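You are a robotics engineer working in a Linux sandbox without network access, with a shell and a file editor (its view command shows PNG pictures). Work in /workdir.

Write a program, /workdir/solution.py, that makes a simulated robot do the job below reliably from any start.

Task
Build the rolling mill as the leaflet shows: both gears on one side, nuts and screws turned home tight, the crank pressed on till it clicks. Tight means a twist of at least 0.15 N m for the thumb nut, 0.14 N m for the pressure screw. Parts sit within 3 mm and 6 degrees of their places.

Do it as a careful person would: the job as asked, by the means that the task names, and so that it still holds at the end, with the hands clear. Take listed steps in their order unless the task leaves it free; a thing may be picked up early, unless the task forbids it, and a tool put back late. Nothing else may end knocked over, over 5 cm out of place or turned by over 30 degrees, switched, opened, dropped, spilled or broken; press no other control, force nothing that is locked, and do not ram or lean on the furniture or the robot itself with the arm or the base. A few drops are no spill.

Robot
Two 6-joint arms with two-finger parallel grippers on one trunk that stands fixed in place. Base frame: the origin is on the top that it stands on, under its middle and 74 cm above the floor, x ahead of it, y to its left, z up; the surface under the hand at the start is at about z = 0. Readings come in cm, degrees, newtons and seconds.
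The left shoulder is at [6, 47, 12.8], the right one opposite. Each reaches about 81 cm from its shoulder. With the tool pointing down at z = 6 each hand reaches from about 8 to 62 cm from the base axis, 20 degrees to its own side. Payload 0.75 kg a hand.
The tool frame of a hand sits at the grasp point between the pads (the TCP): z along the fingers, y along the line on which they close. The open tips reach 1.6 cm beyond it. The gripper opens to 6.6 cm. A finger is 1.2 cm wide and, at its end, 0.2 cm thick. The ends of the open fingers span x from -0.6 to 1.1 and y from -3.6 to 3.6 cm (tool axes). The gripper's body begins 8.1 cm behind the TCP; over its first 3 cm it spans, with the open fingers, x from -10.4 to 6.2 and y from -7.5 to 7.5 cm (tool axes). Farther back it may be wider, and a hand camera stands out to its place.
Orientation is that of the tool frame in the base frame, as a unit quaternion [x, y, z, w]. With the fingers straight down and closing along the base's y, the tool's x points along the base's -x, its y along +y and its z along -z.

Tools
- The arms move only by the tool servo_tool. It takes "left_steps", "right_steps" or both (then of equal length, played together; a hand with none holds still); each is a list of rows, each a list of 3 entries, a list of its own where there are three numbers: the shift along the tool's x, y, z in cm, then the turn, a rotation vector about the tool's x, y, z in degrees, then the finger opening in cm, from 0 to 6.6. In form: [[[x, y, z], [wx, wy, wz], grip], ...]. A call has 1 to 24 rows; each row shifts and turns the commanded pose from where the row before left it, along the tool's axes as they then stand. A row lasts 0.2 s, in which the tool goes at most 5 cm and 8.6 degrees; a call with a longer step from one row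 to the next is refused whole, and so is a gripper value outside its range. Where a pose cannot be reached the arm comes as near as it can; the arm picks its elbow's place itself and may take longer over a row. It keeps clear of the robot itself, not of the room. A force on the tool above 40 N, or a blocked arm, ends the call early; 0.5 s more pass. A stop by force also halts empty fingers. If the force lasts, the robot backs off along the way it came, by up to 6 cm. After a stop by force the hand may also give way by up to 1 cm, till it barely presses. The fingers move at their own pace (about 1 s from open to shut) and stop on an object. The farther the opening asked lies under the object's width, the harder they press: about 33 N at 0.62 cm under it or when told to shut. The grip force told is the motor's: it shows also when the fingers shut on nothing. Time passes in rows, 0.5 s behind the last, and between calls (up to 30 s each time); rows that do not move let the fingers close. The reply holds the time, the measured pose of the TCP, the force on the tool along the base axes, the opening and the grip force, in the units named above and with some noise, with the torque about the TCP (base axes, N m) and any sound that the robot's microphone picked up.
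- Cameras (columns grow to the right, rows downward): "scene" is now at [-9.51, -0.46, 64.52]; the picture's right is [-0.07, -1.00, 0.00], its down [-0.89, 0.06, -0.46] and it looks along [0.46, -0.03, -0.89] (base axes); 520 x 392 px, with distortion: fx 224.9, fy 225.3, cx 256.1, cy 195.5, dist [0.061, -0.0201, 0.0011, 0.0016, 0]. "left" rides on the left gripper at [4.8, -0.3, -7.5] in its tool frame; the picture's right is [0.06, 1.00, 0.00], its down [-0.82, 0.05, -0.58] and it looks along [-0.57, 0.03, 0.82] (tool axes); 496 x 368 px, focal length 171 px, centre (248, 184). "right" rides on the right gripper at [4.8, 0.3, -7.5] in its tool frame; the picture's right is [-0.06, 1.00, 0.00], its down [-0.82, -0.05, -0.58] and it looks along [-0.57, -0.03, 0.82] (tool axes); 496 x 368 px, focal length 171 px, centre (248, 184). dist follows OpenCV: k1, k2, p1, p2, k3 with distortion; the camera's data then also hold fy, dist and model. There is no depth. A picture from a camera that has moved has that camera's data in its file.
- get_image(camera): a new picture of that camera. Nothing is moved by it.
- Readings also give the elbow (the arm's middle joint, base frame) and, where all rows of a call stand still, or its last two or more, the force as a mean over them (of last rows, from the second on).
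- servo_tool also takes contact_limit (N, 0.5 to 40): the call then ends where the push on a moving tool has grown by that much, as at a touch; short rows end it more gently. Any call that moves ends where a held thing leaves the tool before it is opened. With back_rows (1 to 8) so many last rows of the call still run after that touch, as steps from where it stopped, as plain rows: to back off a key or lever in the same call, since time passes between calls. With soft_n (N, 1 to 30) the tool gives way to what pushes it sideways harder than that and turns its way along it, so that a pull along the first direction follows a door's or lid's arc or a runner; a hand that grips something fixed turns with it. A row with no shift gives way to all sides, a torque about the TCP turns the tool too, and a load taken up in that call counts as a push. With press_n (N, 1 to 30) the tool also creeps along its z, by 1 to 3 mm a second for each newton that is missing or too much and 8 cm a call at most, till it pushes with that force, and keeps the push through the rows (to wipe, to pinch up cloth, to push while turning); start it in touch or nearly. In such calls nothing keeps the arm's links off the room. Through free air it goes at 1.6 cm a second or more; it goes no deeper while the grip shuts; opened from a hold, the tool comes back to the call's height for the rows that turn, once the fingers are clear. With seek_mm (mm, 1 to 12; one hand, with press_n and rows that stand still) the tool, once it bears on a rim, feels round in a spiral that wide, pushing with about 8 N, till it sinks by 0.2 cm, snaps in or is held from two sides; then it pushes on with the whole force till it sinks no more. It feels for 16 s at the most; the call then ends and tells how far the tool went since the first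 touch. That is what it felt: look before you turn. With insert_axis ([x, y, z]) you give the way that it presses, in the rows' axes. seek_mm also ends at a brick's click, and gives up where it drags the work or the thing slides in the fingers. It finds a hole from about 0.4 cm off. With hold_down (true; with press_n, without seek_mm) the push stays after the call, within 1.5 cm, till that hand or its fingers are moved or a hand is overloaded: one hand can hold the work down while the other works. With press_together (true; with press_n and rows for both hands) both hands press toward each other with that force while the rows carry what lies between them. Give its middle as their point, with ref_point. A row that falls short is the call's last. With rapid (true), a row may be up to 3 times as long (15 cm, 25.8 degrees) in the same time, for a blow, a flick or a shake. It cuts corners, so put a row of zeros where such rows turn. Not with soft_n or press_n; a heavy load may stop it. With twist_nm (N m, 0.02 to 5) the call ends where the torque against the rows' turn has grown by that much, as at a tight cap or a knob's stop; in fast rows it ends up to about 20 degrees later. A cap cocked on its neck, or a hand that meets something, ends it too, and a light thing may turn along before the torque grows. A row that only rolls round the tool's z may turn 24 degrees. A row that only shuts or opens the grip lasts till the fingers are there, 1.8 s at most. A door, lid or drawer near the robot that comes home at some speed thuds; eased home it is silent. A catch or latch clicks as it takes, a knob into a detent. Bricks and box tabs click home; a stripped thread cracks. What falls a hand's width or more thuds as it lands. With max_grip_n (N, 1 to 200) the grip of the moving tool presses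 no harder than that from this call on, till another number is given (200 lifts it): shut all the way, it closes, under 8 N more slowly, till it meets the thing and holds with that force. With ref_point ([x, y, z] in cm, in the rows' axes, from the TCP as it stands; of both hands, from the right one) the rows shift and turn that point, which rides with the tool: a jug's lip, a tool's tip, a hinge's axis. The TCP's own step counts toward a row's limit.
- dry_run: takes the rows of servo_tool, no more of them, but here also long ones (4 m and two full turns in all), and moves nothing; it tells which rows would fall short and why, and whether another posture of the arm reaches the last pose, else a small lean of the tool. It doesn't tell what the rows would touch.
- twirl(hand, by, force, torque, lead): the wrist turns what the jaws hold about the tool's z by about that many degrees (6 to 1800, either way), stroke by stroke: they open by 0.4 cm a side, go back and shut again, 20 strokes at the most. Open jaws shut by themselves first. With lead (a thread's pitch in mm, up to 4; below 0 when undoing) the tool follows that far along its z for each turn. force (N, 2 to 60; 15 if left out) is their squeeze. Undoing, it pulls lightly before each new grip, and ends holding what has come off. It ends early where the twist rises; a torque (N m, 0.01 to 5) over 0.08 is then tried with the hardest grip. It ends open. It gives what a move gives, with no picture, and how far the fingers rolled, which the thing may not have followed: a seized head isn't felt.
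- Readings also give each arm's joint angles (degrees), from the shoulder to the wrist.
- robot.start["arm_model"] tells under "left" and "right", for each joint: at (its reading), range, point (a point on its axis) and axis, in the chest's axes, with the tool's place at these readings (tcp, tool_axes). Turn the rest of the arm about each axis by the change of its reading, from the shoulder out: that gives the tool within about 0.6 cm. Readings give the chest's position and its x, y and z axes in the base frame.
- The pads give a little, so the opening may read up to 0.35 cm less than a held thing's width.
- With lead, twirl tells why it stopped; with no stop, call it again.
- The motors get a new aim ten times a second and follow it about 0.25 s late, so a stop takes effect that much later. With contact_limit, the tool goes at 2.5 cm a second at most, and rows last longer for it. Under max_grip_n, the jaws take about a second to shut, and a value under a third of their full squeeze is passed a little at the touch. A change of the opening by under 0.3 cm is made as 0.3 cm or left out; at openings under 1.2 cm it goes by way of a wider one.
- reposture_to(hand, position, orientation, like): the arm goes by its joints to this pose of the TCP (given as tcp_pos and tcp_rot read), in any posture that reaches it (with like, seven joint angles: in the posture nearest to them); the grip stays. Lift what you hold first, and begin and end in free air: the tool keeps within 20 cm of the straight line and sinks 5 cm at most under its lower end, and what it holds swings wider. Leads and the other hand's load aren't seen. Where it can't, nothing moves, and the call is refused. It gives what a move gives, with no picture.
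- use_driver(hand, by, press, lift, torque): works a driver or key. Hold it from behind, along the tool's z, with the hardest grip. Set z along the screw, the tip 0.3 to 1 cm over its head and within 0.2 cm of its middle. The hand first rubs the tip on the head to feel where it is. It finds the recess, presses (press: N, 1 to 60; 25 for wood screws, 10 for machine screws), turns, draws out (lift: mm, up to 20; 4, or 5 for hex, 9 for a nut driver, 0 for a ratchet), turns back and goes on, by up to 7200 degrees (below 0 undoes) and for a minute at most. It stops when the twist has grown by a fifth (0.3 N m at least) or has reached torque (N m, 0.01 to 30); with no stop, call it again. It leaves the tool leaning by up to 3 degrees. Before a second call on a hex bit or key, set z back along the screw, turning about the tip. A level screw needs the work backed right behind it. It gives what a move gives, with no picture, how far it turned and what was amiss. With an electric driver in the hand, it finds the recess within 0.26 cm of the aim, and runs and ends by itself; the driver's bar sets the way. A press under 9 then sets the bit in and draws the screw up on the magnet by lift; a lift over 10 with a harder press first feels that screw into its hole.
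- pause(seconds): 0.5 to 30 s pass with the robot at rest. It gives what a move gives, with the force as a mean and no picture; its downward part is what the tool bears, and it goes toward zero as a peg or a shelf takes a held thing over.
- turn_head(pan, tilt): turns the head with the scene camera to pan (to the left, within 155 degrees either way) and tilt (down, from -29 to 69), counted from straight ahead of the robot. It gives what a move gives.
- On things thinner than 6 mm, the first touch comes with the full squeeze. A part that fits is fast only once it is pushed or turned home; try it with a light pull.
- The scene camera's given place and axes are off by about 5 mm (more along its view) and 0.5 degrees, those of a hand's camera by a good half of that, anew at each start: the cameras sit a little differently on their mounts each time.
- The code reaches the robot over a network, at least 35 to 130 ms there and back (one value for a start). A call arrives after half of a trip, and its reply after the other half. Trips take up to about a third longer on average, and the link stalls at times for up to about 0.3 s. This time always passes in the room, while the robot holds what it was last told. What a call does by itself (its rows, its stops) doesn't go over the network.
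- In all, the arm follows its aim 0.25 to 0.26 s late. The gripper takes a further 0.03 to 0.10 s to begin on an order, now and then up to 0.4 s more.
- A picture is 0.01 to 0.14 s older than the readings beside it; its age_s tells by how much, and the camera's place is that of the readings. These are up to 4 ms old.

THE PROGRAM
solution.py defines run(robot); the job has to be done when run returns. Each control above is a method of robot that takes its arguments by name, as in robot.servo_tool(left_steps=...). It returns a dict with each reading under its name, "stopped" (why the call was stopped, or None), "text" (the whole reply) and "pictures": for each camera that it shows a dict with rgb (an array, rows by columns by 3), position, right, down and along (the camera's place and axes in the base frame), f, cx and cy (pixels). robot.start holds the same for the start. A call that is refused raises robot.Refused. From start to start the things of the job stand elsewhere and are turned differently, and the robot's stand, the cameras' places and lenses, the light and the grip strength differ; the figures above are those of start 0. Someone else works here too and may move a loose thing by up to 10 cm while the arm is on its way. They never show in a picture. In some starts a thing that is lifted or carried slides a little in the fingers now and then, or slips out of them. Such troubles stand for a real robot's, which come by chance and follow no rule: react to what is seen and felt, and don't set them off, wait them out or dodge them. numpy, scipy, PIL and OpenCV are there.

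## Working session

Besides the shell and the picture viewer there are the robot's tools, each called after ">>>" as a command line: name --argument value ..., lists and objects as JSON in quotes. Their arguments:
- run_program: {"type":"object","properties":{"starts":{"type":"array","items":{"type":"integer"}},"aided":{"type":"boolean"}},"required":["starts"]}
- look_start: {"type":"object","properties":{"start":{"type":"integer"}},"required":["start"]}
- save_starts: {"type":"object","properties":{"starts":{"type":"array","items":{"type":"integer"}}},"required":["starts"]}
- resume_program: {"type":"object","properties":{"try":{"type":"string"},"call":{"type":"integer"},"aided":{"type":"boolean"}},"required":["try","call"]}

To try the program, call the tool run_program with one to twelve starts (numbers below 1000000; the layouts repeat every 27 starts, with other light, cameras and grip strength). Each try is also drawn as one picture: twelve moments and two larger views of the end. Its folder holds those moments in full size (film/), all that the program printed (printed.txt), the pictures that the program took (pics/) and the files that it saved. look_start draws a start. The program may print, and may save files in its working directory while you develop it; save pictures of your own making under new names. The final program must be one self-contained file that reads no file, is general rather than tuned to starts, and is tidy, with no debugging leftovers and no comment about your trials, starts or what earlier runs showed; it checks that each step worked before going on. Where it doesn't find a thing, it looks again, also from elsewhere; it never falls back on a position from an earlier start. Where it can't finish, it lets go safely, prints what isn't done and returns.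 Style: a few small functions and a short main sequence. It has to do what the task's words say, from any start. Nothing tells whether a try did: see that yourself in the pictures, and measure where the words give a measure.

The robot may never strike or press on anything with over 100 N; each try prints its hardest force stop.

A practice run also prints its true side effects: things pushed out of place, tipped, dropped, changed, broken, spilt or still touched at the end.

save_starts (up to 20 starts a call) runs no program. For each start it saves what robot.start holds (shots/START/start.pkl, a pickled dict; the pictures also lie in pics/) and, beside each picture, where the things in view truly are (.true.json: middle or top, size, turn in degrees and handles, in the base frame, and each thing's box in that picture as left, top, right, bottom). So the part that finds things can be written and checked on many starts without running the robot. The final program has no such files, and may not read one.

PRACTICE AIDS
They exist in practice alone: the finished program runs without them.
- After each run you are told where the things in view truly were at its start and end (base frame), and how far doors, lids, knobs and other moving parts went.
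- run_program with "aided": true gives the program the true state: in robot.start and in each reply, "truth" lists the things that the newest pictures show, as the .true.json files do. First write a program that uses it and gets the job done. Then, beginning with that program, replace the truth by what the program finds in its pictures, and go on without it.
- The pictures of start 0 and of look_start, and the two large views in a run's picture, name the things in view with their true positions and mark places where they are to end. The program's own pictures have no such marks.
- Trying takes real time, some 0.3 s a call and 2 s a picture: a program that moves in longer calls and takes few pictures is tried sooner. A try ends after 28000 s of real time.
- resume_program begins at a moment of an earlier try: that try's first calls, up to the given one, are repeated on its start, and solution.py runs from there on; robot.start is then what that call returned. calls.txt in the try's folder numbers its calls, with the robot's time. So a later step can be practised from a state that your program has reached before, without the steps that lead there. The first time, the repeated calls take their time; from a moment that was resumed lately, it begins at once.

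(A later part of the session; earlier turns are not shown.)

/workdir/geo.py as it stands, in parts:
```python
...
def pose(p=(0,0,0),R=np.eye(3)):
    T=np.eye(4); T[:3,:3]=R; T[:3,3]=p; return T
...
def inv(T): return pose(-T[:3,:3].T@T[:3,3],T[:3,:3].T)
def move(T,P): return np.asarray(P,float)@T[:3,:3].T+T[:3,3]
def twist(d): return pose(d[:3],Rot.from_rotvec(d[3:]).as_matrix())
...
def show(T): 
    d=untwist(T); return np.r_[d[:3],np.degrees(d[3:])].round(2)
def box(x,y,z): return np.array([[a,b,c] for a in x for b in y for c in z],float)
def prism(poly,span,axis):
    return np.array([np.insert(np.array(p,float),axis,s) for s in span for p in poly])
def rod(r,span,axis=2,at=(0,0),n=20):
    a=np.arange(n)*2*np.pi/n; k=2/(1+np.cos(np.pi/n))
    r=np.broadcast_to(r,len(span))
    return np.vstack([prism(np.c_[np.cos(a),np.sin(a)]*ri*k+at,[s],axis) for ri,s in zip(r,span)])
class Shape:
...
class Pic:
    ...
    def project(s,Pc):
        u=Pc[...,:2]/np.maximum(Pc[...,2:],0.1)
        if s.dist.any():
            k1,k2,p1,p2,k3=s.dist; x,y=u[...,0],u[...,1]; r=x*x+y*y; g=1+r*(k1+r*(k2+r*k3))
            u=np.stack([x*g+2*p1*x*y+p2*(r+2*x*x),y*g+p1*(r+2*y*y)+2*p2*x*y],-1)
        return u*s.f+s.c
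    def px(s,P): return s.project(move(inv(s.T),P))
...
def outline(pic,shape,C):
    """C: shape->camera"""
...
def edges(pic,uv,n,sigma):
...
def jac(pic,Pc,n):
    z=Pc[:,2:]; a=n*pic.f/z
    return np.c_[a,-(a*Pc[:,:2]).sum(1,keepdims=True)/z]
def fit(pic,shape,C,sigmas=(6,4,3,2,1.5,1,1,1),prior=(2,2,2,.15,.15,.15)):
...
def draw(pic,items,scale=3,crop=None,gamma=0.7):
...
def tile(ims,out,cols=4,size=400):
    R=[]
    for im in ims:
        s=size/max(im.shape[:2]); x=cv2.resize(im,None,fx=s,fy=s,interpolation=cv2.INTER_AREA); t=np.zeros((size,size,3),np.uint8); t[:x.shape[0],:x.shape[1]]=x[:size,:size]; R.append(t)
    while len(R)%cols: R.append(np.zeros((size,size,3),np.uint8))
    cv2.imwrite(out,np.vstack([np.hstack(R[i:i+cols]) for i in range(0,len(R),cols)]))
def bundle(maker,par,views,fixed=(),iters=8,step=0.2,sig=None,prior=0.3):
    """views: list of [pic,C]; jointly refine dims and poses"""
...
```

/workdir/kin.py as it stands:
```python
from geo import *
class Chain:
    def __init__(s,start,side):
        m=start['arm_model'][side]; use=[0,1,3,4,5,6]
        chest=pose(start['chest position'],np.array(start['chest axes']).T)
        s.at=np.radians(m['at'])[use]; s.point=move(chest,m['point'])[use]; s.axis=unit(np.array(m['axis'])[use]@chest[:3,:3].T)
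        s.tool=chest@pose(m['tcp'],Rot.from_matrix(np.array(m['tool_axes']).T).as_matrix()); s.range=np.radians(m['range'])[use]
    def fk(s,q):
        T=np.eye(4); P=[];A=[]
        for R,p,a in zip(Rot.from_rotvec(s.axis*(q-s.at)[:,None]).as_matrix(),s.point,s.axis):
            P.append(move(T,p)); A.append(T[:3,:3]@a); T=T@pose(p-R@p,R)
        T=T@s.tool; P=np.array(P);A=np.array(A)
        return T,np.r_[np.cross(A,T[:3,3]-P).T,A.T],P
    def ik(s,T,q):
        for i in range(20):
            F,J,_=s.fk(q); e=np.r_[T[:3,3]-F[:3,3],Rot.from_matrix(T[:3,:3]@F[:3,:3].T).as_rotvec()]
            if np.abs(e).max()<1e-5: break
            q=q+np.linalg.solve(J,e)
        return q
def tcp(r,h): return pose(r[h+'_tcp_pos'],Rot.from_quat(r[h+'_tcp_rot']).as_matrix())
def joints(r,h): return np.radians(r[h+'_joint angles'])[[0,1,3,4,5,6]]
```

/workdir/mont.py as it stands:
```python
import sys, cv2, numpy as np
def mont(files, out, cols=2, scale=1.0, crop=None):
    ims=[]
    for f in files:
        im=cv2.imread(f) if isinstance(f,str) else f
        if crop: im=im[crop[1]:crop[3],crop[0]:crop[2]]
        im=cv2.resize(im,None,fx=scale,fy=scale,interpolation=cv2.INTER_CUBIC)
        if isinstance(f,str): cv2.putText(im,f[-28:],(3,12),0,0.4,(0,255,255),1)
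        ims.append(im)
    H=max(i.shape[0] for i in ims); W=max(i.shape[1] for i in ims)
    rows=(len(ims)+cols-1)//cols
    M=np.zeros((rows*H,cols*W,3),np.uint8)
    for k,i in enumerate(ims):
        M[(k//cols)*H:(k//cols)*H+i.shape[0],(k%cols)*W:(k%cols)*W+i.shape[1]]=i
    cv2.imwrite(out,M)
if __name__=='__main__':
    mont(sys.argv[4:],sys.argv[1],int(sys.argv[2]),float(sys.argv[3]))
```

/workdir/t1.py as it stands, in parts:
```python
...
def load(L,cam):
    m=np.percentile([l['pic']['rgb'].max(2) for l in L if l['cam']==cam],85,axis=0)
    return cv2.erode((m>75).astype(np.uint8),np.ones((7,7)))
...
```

View /workdir/v/a.png

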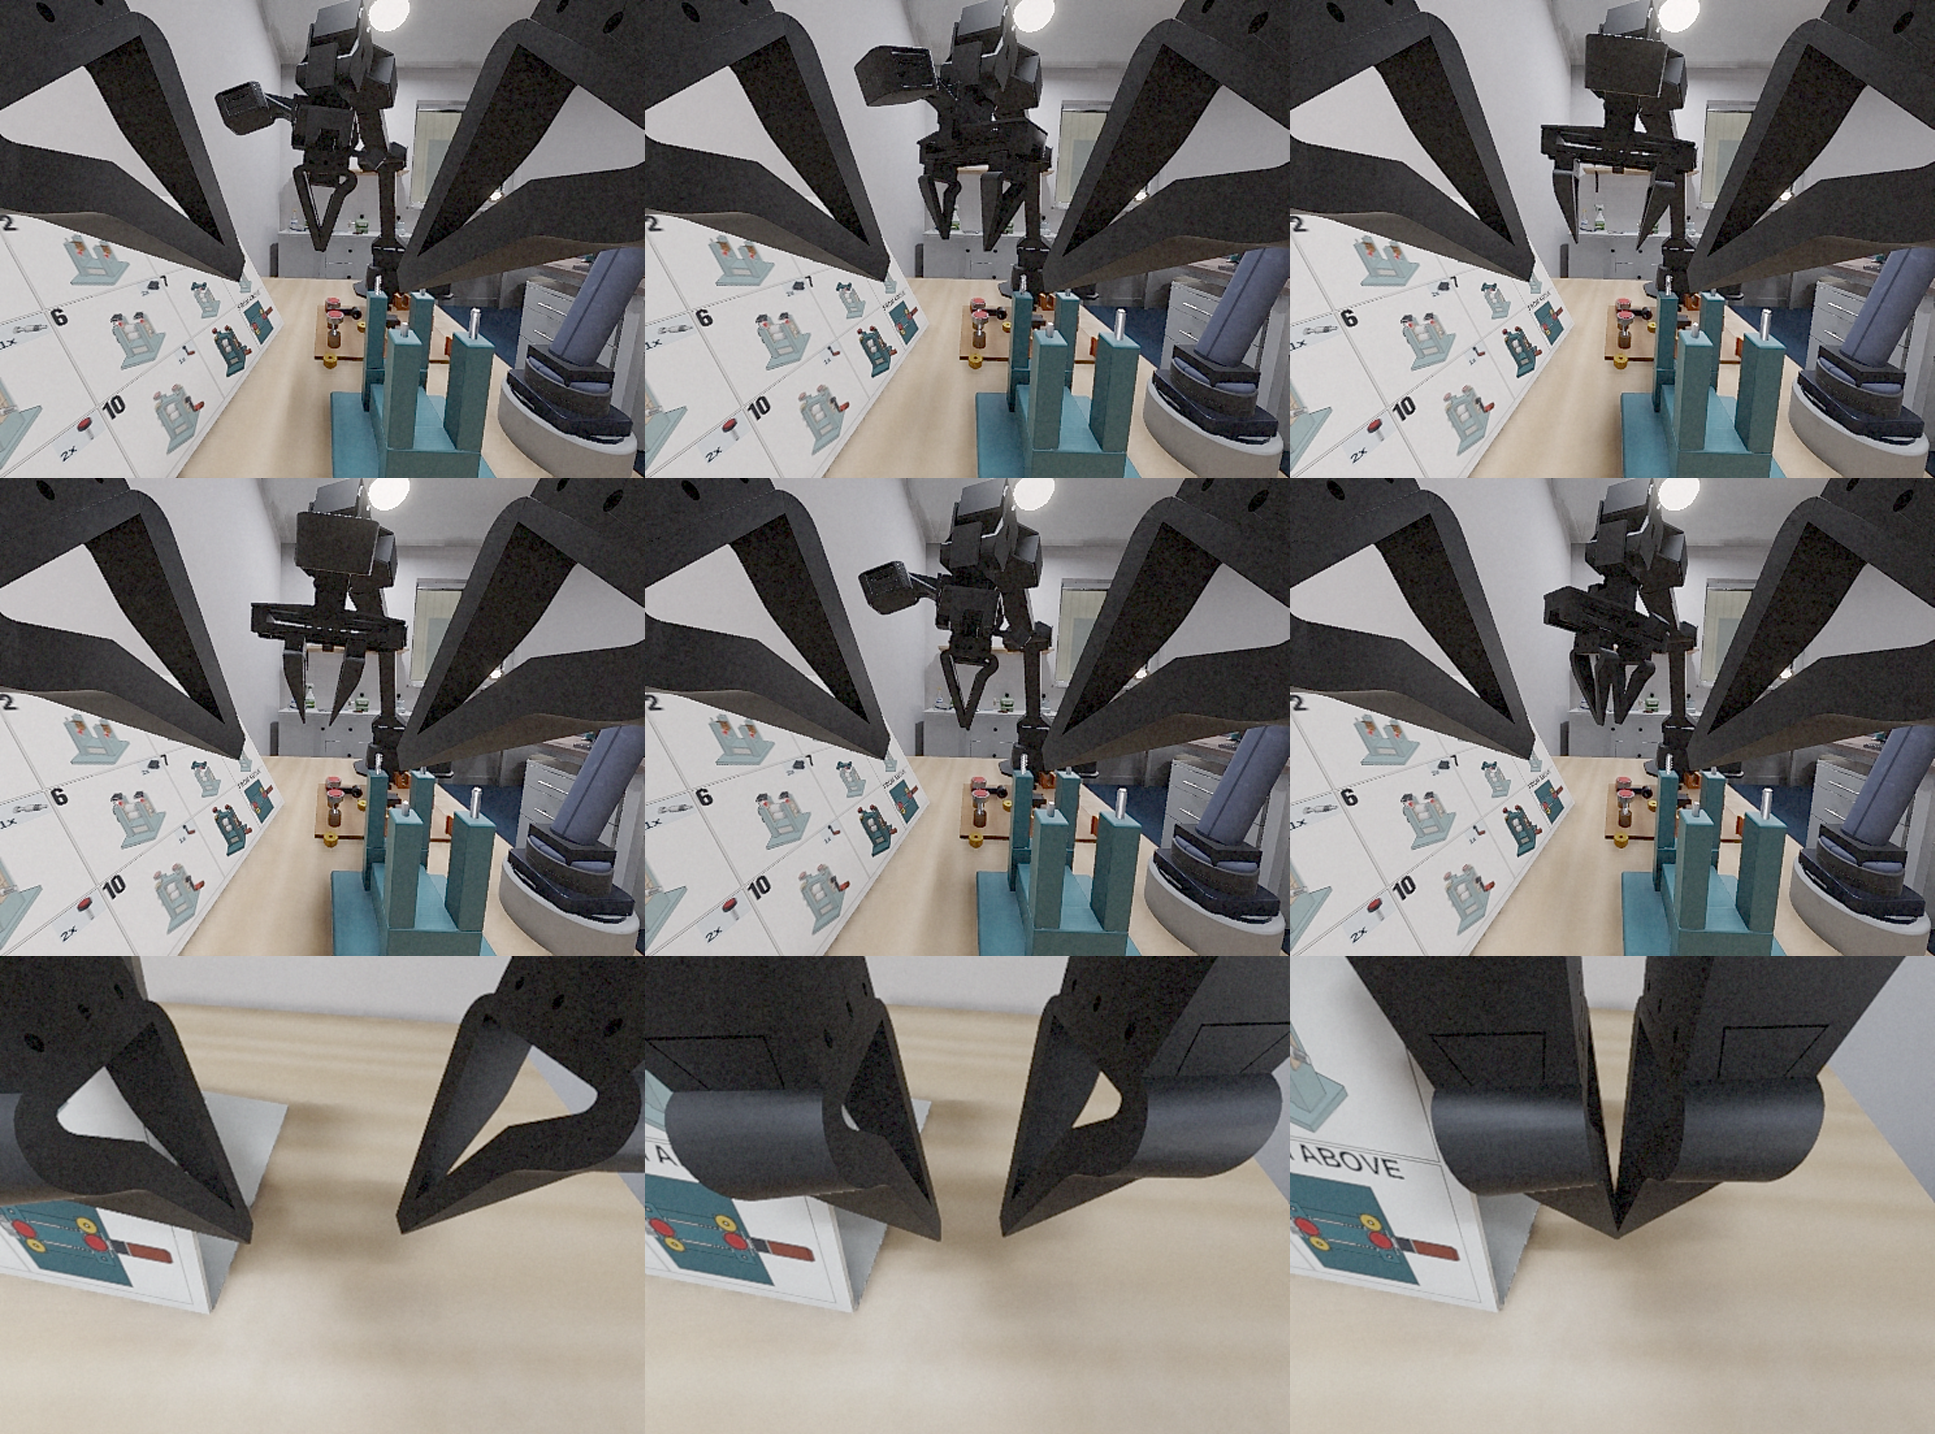

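```bash
cd /workdir; cat >> geo.py <<'E'
def refine(fn,par,fixed=(),sig=(4,3,2,2,1.5,1,1,1),step=0.2,prior={},quiet=False):
    """fn(**par)-> list of (pic,solids,C)"""
    names=[k for k in par if k not in fixed]; par=dict(par); p0=np.array([par[k] for k in names],float); W=np.diag([1/prior.get(k,.3)**2 for k in names])
    cam=lambda v:[move(C,np.vstack(S)) for _,S,C in v]
    for sg in sig:
        views=fn(**par); V0=cam(views); dV=[[(a-b)/1e-3 for a,b in zip(cam(fn(**{**par,k:par[k]+1e-3})),V0)] for k in names]; rows=[]; cache={}
        for vi,(pic,S,C) in enumerate(views):
            if id(S) not in cache: cache[id(S)]=Shape(S,step)
            sh=cache[id(S)]; k,uv,n=outline(pic,sh,C)
            if len(k)<3: continue
            d,w=edges(pic,uv,n,sg); G=jac(pic,move(C,sh.p[k]),n); i,j,t=sh.idx[k].T; i=i.astype(int); j=j.astype(int); t=t[:,None]
            rows.append((np.array([(G*(D[vi][i]*(1-t)+D[vi][j]*t)).sum(1) for D in dV]).T,d,w))
        J,d,w=[np.concatenate(a) for a in zip(*rows)]; x=np.zeros(len(names)); e=np.array([par[k] for k in names])-p0
        for _ in range(4):
            r=d-J@x; ww=w/(1+(r/(0.4*sg))**2)/sg**2; H=J.T@(J*ww[:,None])+W; x=np.linalg.solve(H,J.T@(ww*d)-W@e)
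        for m,k in enumerate(names): par[k]+=x[m]
    sd=np.sqrt(np.diag(np.linalg.inv(H)))
    if not quiet: print(' '.join('%s=%.3f(%.0f)'%(k,par[k],sd[m]*1000) for m,k in enumerate(names) if not k.startswith('_')),'inl',np.mean(w*(np.abs(r)<.7)).round(2))
    return par
E
cat > t3.py <<'E'
from kin import *; import pickle
np.set_printoptions(suppress=True,linewidth=200,precision=2)
L=pickle.load(open('runs/006_start2/log.pkl','rb')); st=L[0]; L=L[1:]
F=[l for l in L if l['tag']=='fing']
ims=[]
for l in [F[0],F[4],F[8],F[12]]:
    p=Pic(l['pic']); M=inv(tcp(l['r'],l['cam']))@p.read; p.T=M; g=l['r'][l['cam']+'_opening']/2
    im=cv2.resize((255*(p.rgb[:,:,::-1]/255.)**.5).astype(np.uint8),None,fx=2,fy=2,interpolation=cv2.INTER_CUBIC)
    for s in (-1,1):
        for x in np.arange(-3,3.1,1):
            for z in np.arange(-6,2.1,1):
                u=p.px([[x,s*g,z]])[0]; cv2.circle(im,tuple((u*2+.5).round().astype(int)),3 if x==0 or z==0 else 1,(0,255,0) if x==0 else (0,0,255),-1)
    ims.append(cv2.rotate(im,cv2.ROTATE_180)[:520])
from mont import mont
mont(ims,'v/a.png',2,1)
E
python3 t3.py
```

```text
(no output)
```

View /workdir/v/a.png

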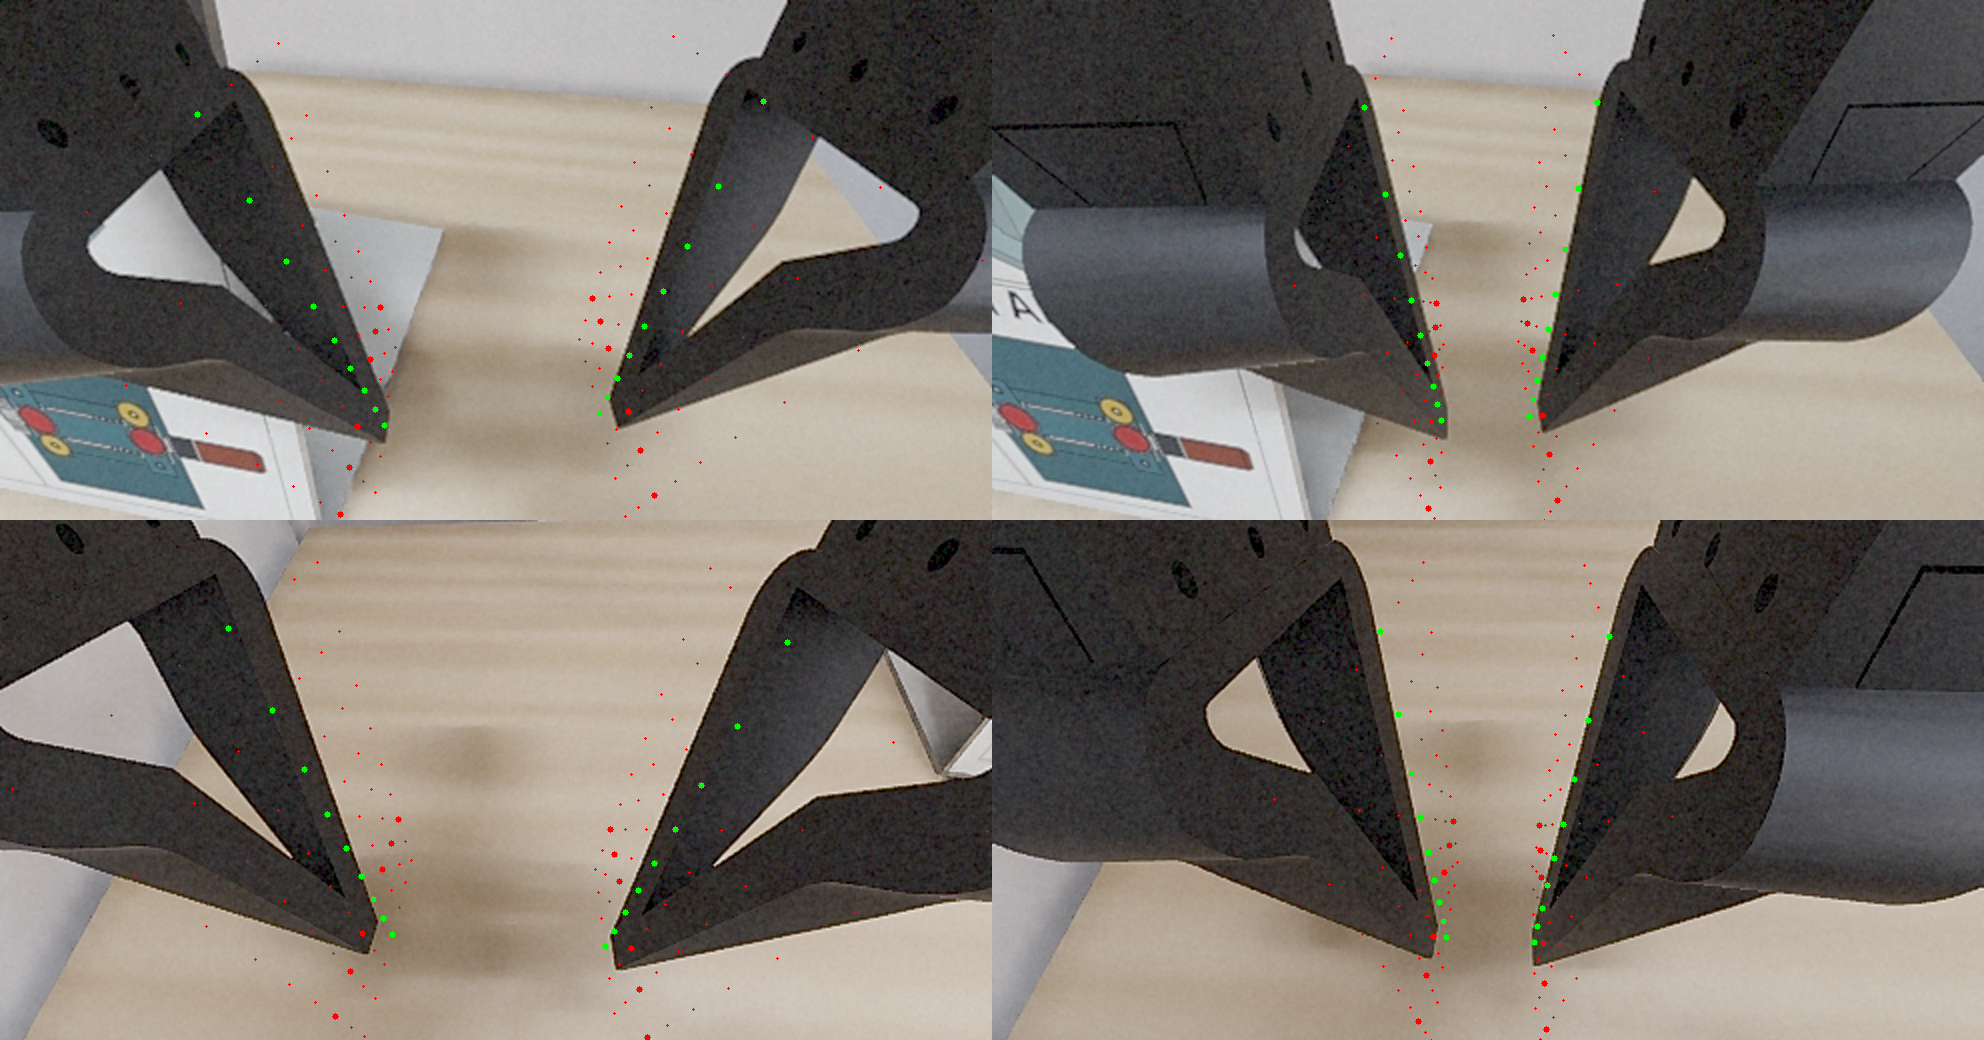

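```bash
cd /workdir; cat > t4.py <<'E'
from kin import *; import pickle
np.set_printoptions(suppress=True,linewidth=200,precision=2)
L=pickle.load(open('runs/006_start2/log.pkl','rb')); st=L[0]; L=L[1:]
V=[]
for l in L:
    if l['tag']=='fing':
        p=Pic(l['pic']); V.append((p,inv(tcp(l['r'],l['cam']))@p.read,l['r'][l['cam']+'_opening'],l['cam']))
Ms=[]
for i in range(40):
    s=pickle.load(open('shots/%d/start.pkl'%i,'rb'))
    for c in ('left','right'):
        p=Pic(s['pictures'][c]); M=inv(tcp(s,c))@p.read; Ms.append(np.r_[show(M),p.f[0],p.c,p.dist[0]])
        if i<12 and i!=2: V.append((p,M,6.6,c+str(i)))
Ms=np.array(Ms); print(Ms[0::2].mean(0),Ms[0::2].std(0)); print(Ms[1::2].mean(0),Ms[1::2].std(0))
def finger(zt,xa,xb,t0,z1,xc,xd,e1,t1,cx,cz,r,t2,fx,e0,**k):
    A=np.array([[xa,e0,zt],[xb,e0,zt],[xa,t0,zt],[xb,t0,zt],[xc,e1,z1],[xd,e1,z1],[xc,t1,z1],[xd,t1,z1]])
    B=np.vstack([rod(r,[e1,t2],1,(cx,cz),16),rod(r,[e1,t2],1,(fx,cz),16)])
    return [A,B]
def fn(**P):
    S=finger(**P); out=[]; S2=[s*[1,-1,1] for s in S]
    for p,M,g,key in V:
        C=inv(twist(np.array([P['_%s%d'%(key,j)] for j in range(6)]))@M)
        out+=[(p,S,C@pose([0,g/2,0])),(p,S2,C@pose([0,-g/2,0]))]
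    return out
par=dict(zt=1.4,xa=-.3,xb=.7,t0=.1,z1=-3.5,xc=-1.8,xd=1.8,e1=.15,t1=1.8,cx=1.5,cz=-4.7,r=.8,t2=2.,fx=-1.5,e0=0.)
prior={}
for p,M,g,key in V:
    p.free[[0,1,-1,-2]]=0; p.free[:,[0,1,-1,-2]]=0; p.free[270:]=0
    for j in range(6): par['_%s%d'%(key,j)]=0.; prior['_%s%d'%(key,j)]=.15 if j<3 else .004
V0=V; V=[v for v in V0 if v[3] in('left','right') and v[2]>1]
p1={k:v for k,v in par.items() if k[0]!='_' or k[1:-1] in('left','right')}
p1=refine(fn,p1,sig=(8,8,6,6,4,3,2,2,1.5,1),prior=prior,step=.1); par.update(p1)
vs=fn(**par)
from mont import mont
mont([draw(vs[i][0],[(Shape(vs[j][1],.1),vs[j][2]) for j in (i,i+1)],2,gamma=.5)[:520] for i in (0,8,14,22)],'v/a.png',2,1)
print({k:round(v,3) for k,v in p1.items() if k[0]=='_'})
pickle.dump(par,open('v/fpar.pkl','wb'))
E
python3 t4.py
```

```text
[  4.76  -0.28  -7.57 -28.08 -26.44  83.63 171.1  247.5  183.5    0.  ] [0.05 0.04 0.03 0.07 0.07 0.07 0.   0.   0.   0.  ]
[  4.76   0.28  -7.52 -26.86 -28.5   90.24 171.1  247.5  183.5    0.  ] [0.06 0.07 0.04 0.09 0.08 0.05 0.   0.   0.   0.  ]
zt=1.220(94) xa=-0.141(82) xb=0.892(81) t0=0.064(20) z1=-2.937(91) xc=-1.511(81) xd=1.683(81) e1=0.384(4) t1=2.058(11) cx=0.884(81) cz=-4.221(91) r=0.975(6) t2=2.804(11) fx=-0.804(82) e0=-0.001(5) inl 0.4
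{'_right0': np.float64(0.103), '_right1': np.float64(0.23), '_right2': np.float64(-0.291), '_right3': np.float64(0.001), '_right4': np.float64(-0.002), '_right5': np.float64(0.008), '_left0': np.float64(-0.253), '_left1': np.float64(-0.15), '_left2': np.float64(0.076), '_left3': np.float64(-0.001), '_left4': np.float64(-0.002), '_left5': np.float64(-0.004)}
```

View /workdir/v/a.png

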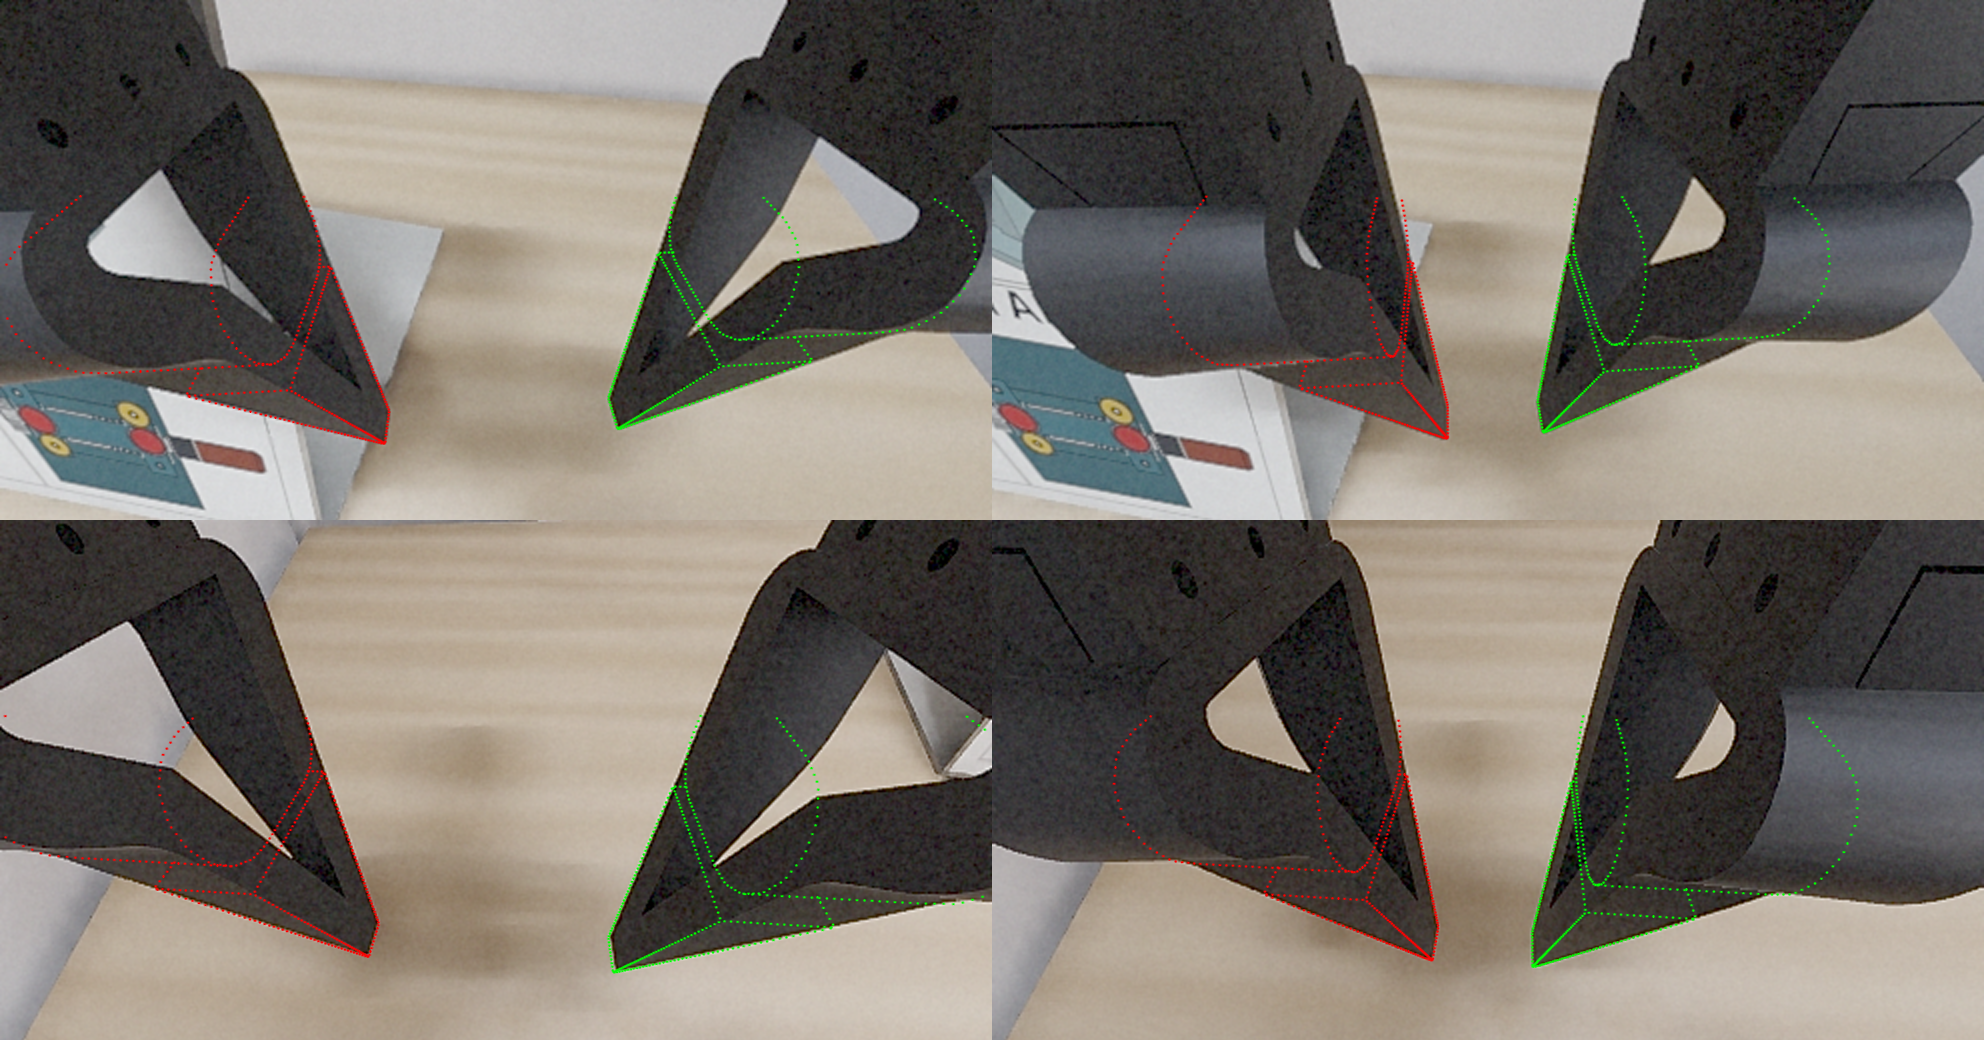

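```bash
cd /workdir; cat > t4b.py <<'E'
exec(open('t4.py').read().split('V0=V')[0])
par.update(pickle.load(open('v/fpar.pkl','rb')))
def wedge(zt,xa,xb,t0,z1,xc,xd,e1,t1,e0,**k):
    return [np.array([[xa,e0,zt],[xb,e0,zt],[xa,t0,zt],[xb,t0,zt],[xc,e1,z1],[xd,e1,z1],[xc,t1,z1],[xd,t1,z1]])]
W=wedge(**par)[0]; sh=Shape([W+[0,3.3,0],(W+[0,3.3,0])*[1,-1,1]],.1)
k=(np.abs(sh.p[:,2]-par['z1'])>.3)&~((sh.p[:,0]>par['xb'])&(np.abs(sh.n1[:,1])+np.abs(sh.n2[:,1])>.5)&(np.abs(sh.p[:,1])<3.3+par['e1']+.01)&(sh.p[:,2]<.5))
for a in('p','t','n1','n2','sharp','idx'): setattr(sh,a,getattr(sh,a)[k])
R=[];ims=[]
for i in range(40):
    s=pickle.load(open('shots/%d/start.pkl'%i,'rb'))
    for c in ('left','right'):
        p=Pic(s['pictures'][c]); M=inv(tcp(s,c))@p.read
        C,q,n=fit(p,sh,inv(M),(10,8,8,6,6,4,3,2,1.5,1,1),(.3,.3,.3,.004,.004,.004)); R.append(np.r_[show(inv(C)@inv(M)),q])
        if i<4: ims.append(draw(p,[(sh,C)],2,True,.5))
R=np.array(R); print(R[:16]); ok=R[:,6]>.5; print(ok.sum(),R[ok].mean(0),R[ok].std(0),R[0::2][ok[0::2]].mean(0),R[1::2][ok[1::2]].mean(0))
tile(ims,'v/a.png',4,400)
E
python3 t4b.py
```

```text
[  4.76  -0.28  -7.57 -28.08 -26.44  83.63 171.1  247.5  183.5    0.  ] [0.05 0.04 0.03 0.07 0.07 0.07 0.   0.   0.   0.  ]
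[  4.76   0.28  -7.52 -26.86 -28.5   90.24 171.1  247.5  183.5    0.  ] [0.06 0.07 0.04 0.09 0.08 0.05 0.   0.   0.   0.  ]
[[ 0.26 -0.07 -0.94  0.01 -0.1  -0.11  0.88]
 [-0.41 -0.02  0.3  -0.03 -0.04  0.21  0.94]
 [-0.01 -0.01 -0.33  0.02 -0.04 -0.15  0.94]
 [ 0.32  0.2  -0.8   0.16 -0.11 -0.13  0.95]
 [-0.27 -0.15  0.16  0.09 -0.02 -0.19  0.94]
 [ 0.11  0.2  -0.31 -0.06 -0.12  0.25  0.95]
 [-0.23  0.17 -0.38 -0.17 -0.03  0.24  0.95]
 [-0.02 -0.18  0.04  0.17 -0.01 -0.14  0.91]
 [ 0.08  0.04 -0.52 -0.11 -0.12  0.18  0.93]
 [-0.15  0.09 -0.07  0.04 -0.15  0.03  0.96]
 [ 0.06  0.18 -0.52 -0.1   0.07  0.01  0.95]
 [-0.28 -0.09  0.23  0.01 -0.03 -0.04  0.95]
 [ 0.14 -0.2  -0.3  -0.1  -0.01 -0.01  0.95]
 [-0.28  0.18 -0.26 -0.01 -0.06 -0.01  0.96]
 [ 0.22  0.12 -0.62 -0.05 -0.07 -0.01  0.94]
 [-0.08  0.14 -0.26 -0.08 -0.1   0.25  0.94]]
80 [ 0.01  0.04 -0.41  0.01 -0.08 -0.03  0.94] [0.26 0.19 0.34 0.08 0.08 0.15 0.02] [ 0.02  0.05 -0.38 -0.02 -0.06 -0.08  0.93] [-0.01  0.04 -0.44  0.03 -0.1   0.02  0.94]
```

```bash
cd /workdir; cat >> kin.py <<'E'
WEDGE=np.array([[x,y,z] for z,xs,ys in ((1.63,(-.15,.88),(0,.06)),(-2.53,(-1.52,1.67),(.38,2.06))) for x in xs for y in ys])
def fingers(opening):
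    one=[WEDGE,np.vstack([rod(1,[.38,6],1,(.9,-3.8),12),box([-1.9],[.38,6],[-3.5]),box([-1.9,1.9],[.3,6],[-7])])]
    return [(s+[0,opening/2,0])*[1,k,1] for k in (1,-1) for s in one]
def tips(opening):
    sh=Shape([(WEDGE+[0,opening/2,0])*[1,k,1] for k in (1,-1)],.1)
    k=(sh.p[:,2]>-2.2)&~((sh.p[:,0]>.9)&(np.abs(sh.p[:,1])<opening/2+.39)&(sh.p[:,2]<.9))
    for a in('p','t','n1','n2','sharp','idx'): setattr(sh,a,getattr(sh,a)[k])
    return sh
def silhouette(pic,solids,C):
    m=np.zeros(pic.rgb.shape[:2],np.uint8)
    for s in solids:
        P=move(C,s)
        if P[:,2].max()>0.3: cv2.fillConvexPoly(m,cv2.convexHull(np.round(pic.project(P).clip(-3000,3000)*8).astype(np.int32)),1,shift=3)
    return m
def mask_fingers(p,M,opening):
    m=silhouette(p,fingers(opening),inv(M)); m[310:]=1
    p.free=cv2.erode(1-m,np.ones((5,5),np.uint8),borderValue=0)
TIPS=tips(6.6)
def mount(p,M):
    return inv(fit(p,TIPS,inv(M),(10,8,8,6,6,4,3,2,1.5,1,1),(.3,.3,.3,.004,.004,.004))[0])
def loadlog(f):
    import pickle
    L=pickle.load(open(f,'rb')); st=L[0] if 'arm_model' in L[0] else None; L=[l for l in L if 'pic' in l]; M={}
    for l in L:
        p=l['p']=Pic(l['pic']); c=l['cam']
        if c=='scene': continue
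        if c not in M: M[c]=mount(p,inv(tcp(l['r'],c))@p.read)
        l['M']=M[c]; mask_fingers(p,M[c],l['r'][c+'_opening'])
    return st,L
E
cat > t5.py <<'E'
from kin import *; import pickle
np.set_printoptions(suppress=True,linewidth=200,precision=2)
st,L=loadlog('runs/005_start27/log.pkl')
def frame(hb,wx,sx,yo,yi,hs,hp,cx,cz,px,py,hd,ht,rs,rd,hc,xc,xo,bx,by):
    S=[box([-bx,bx],[-by,by],[0,hb])]
    for b in (-1,1):
        S.append(box([-wx,wx],[b*yi,b*yo],[hb,hs]))
        S.append(box([b*xc,b*xo],[-yi,yi],[hb,hc]))
        for a in (-1,1):
            S.append(prism([(a*sx,hs),(a*wx,hs),(a*wx,hp),(a*(sx+cx),hp),(a*sx,hp-cz)],[b*yi,b*yo],1))
            S.append(rod(rs if a!=b else rd,[hp,ht if a!=b else hd],2,(a*px,b*py),10))
    return S
par=dict(hb=1.2,wx=3.6,sx=1.6,yo=5.0,yi=3.,hs=6.0,hp=15.0,cx=.2,cz=.4,px=2.6,py=4.,hd=15.9,ht=17.8,rs=.3,rd=.25,hc=5.,xc=2.6,xo=3.5,bx=7.5,by=6.6)
if __name__=='__main__':
    F=pose([17.5,2,0]); sh=Shape(frame(**par),0.3); views=[]
    for i in list(range(11,23))+[32,33,34]:
        p=L[i]['p']; best=max((fit(p,sh,pose(np.random.randn(3)*.5*(k>0))@inv(p.T)@F,(10,8,6,5,4,3,2,2,1.5,1)) for k in range(6)),key=lambda r:r[1]); views.append([p,best[0]]); print(i,best[1:])
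    par=bundle(frame,par,views,fixed=('bx','by'),iters=10,step=.25,sig=[4,3,3,2,2,1.5,1,1,1,1])
    sh=Shape(frame(**par),.2)
    tile([draw(p,[(sh,C)],3,True) for p,C in views[:12]],'v/a.png',4,480)
    pickle.dump((par,[C for p,C in views]),open('v/frame.pkl','wb'))
E
time python3 t5.py
```

```text
11 (0.5834991335868835, 890)
12 (0.40677309036254883, 847)
13 (0.4762064218521118, 699)
14 (0.48168161511421204, 887)
15 (0.41439634561538696, 939)
16 (0.36180785298347473, 767)
17 (0.2956134080886841, 829)
18 (0.28111252188682556, 748)
19 (0.37075504660606384, 773)
20 (0.3656439185142517, 1048)
21 (0.415068119764328, 809)
22 (0.34984371066093445, 1015)
32 (0.5582916140556335, 561)
33 (0.6143137812614441, 663)
34 (0.3320223391056061, 854)
{'hb': '0.898±0.016', 'wx': '3.595±0.004', 'sx': '1.656±0.006', 'yo': '5.369±0.006', 'yi': '3.475±0.004', 'hs': '6.656±0.019', 'hp': '15.376±0.020', 'cx': '-0.018±0.008', 'cz': '0.400±0.300', 'px': '2.681±0.006', 'py': '4.256±0.008', 'hd': '16.245±0.026', 'ht': '17.567±0.025', 'rs': '0.101±0.004', 'rd': '0.136±0.007', 'hc': '4.814±0.033', 'xc': '3.005±0.009', 'xo': '3.005±0.008'} inl 0.67
real	0m7.741s
user	0m9.138s
sys	0m0.150s
```

View /workdir/v/a.png

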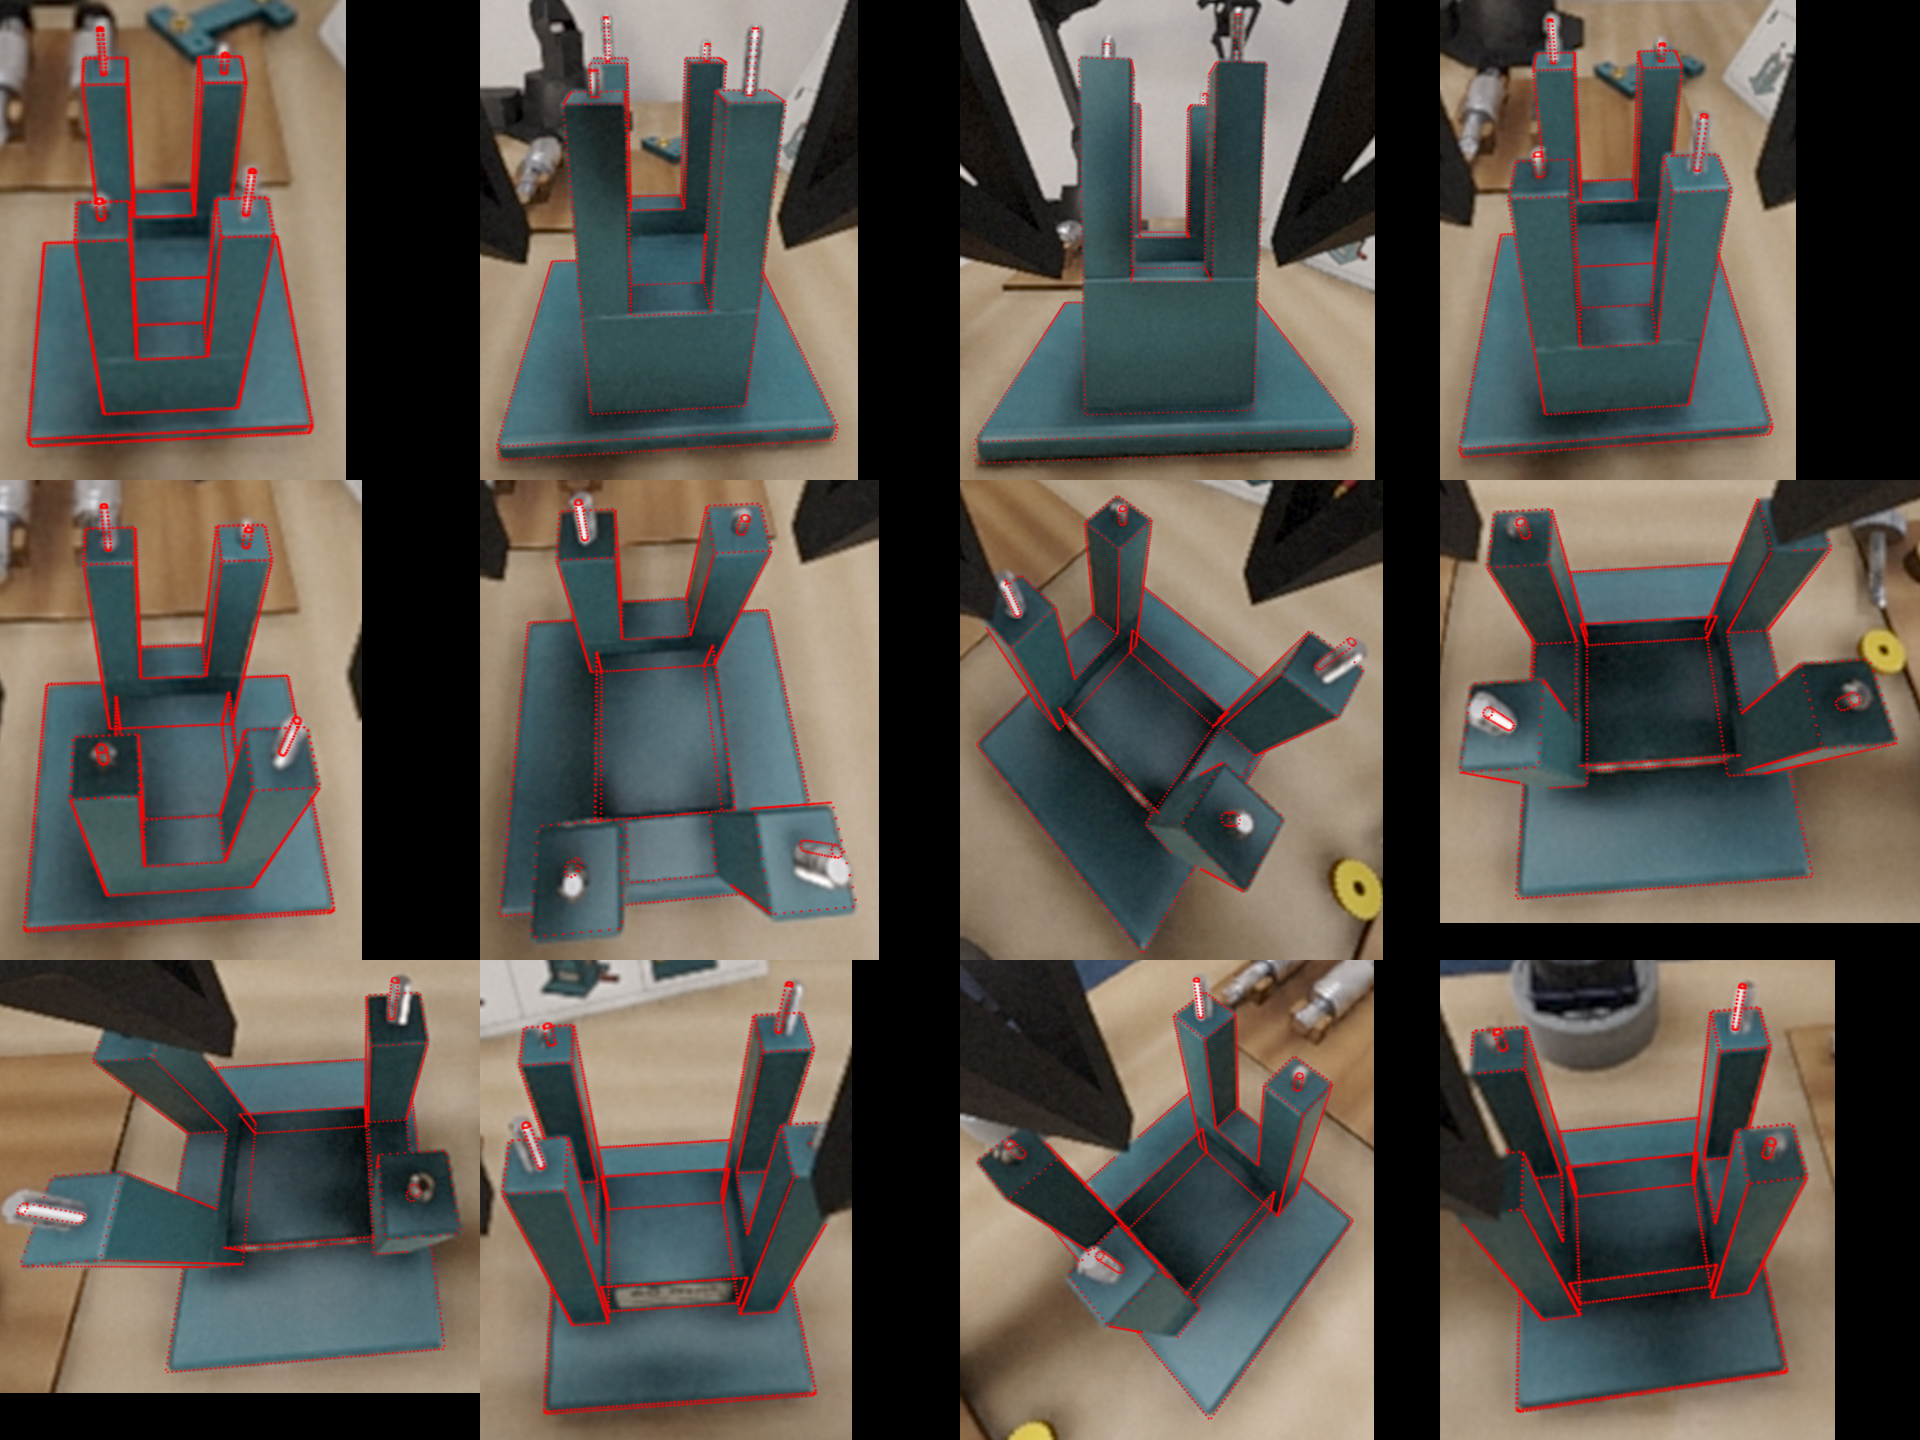

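```bash
cd /workdir; cat > t6.py <<'E'
from kin import *; import pickle
np.set_printoptions(suppress=True,linewidth=200,precision=2)
st,L=loadlog('runs/005_start27/log.pkl')
def plate(bx,by,hb,r):
    return np.vstack([box([-bx+e,bx-e],[-by+e,by-e],[z]) for z,e in ((0,r),(.29*r,.29*r),(r,0),(hb-r,0),(hb-.29*r,.29*r),(hb,r))])
def frame(hb,wx,sx,yo,yi,hs,hp,hd,ht,rs,rd,hc,xo,bx,by,r):
    S=[plate(bx,by,hb,r),box([-xo,xo],[-yi,yi],[hb,hc])]
    for b in (-1,1):
        S.append(box([-wx,wx],[b*yi,b*yo],[hb,hs]))
        for a in (-1,1):
            S.append(box([a*sx,a*wx],[b*yi,b*yo],[hs,hp]))
            S.append(rod(rs if a!=b else rd,[hp,ht if a!=b else hd],2,(a*(wx+sx)/2,b*(yi+yo)/2),10))
    return S
par=dict(hb=1.0,wx=3.6,sx=1.6,yo=5.4,yi=3.45,hs=6.7,hp=15.4,hd=16.2,ht=17.8,rs=.3,rd=.25,hc=5.,xo=3.,bx=7.5,by=6.6,r=.3)
if __name__=='__main__':
    _,Cs=pickle.load(open('v/frame.pkl','rb'))
    views=[[L[i]['p'],C] for i,C in zip(list(range(11,23))+[32,33,34],Cs)]
    par=bundle(frame,par,views,fixed=('bx','by','rs','rd','r'),iters=12,step=.2,sig=[4,3,3,2,2,1.5,1,1,1,1,1,1])
    par=bundle(frame,par,views,fixed=('bx','rs','rd'),iters=6,step=.2,sig=[1.5,1,1,1,1,1,1])
    sh=Shape(frame(**par),.2)
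    tile([draw(p,[(sh,C)],4,True) for p,C in [views[i] for i in (1,2,5,6,7,8)]],'v/a.png',3,640)
    pickle.dump((par,[C for p,C in views]),open('v/frame2.pkl','wb'))
    for i,(p,C) in zip(list(range(11,23))+[32,33,34],views):
        T=pose([17.5,2,0])@inv(C)@inv(L[i]['M']); R=p.read@inv(inv(tcp(L[i]['r'],L[i]['cam']))@p.read)
        print(i,T[:3,3]-R[:3,3],Rot.from_matrix(T[:3,:3]@R[:3,:3].T).as_rotvec(degrees=True))
E
time python3 t6.py
```

```text
{'hb': '1.064±0.014', 'wx': '3.554±0.003', 'sx': '1.630±0.003', 'yo': '5.325±0.005', 'yi': '3.440±0.004', 'hs': '6.678±0.017', 'hp': '15.308±0.017', 'hd': '16.289±0.023', 'ht': '17.451±0.022', 'hc': '4.795±0.024', 'xo': '2.985±0.007'} inl 0.72
{'hb': '0.871±0.020', 'wx': '3.591±0.004', 'sx': '1.646±0.003', 'yo': '5.373±0.007', 'yi': '3.472±0.005', 'hs': '6.654±0.018', 'hp': '15.375±0.018', 'hd': '16.368±0.023', 'ht': '17.535±0.023', 'hc': '4.760±0.024', 'xo': '3.014±0.007', 'by': '6.596±0.006', 'r': '-0.030±0.025'} inl 0.72
11 [-0.59  0.81  0.01] [ 1.37 -1.71 -0.07]
12 [-0.5   0.4  -0.01] [ 1.74 -1.69 -0.63]
13 [-0.1  -0.36 -0.53] [-1.13 -1.88 -1.59]
14 [-0.55  0.62  0.07] [ 1.27 -1.52 -0.15]
15 [-0.62  0.83 -0.23] [ 1.74 -1.49  0.16]
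16 [-0.67  0.87 -0.34] [ 1.96 -1.48 -0.11]
17 [-0.72  0.89 -0.37] [ 1.58 -1.41 -0.09]
18 [-0.66  0.91 -0.34] [ 1.59 -1.24 -0.08]
19 [-0.64  0.82 -0.36] [ 1.51 -1.34  0.06]
20 [-0.81  0.95 -0.36] [ 1.64 -1.06 -0.04]
21 [-0.57  0.84 -0.3 ] [ 2.03 -1.58 -0.22]
22 [-0.5   0.85 -0.25] [ 1.89 -1.47 -0.27]
32 [-0.18  0.07  0.25] [-2.39  1.22  2.29]
33 [-0.41 -0.08  0.36] [-2.3   1.5   2.04]
34 [-0.41 -0.3   0.08] [-2.24  1.32  1.34]
real	0m4.498s
user	0m7.011s
sys	0m0.173s
```

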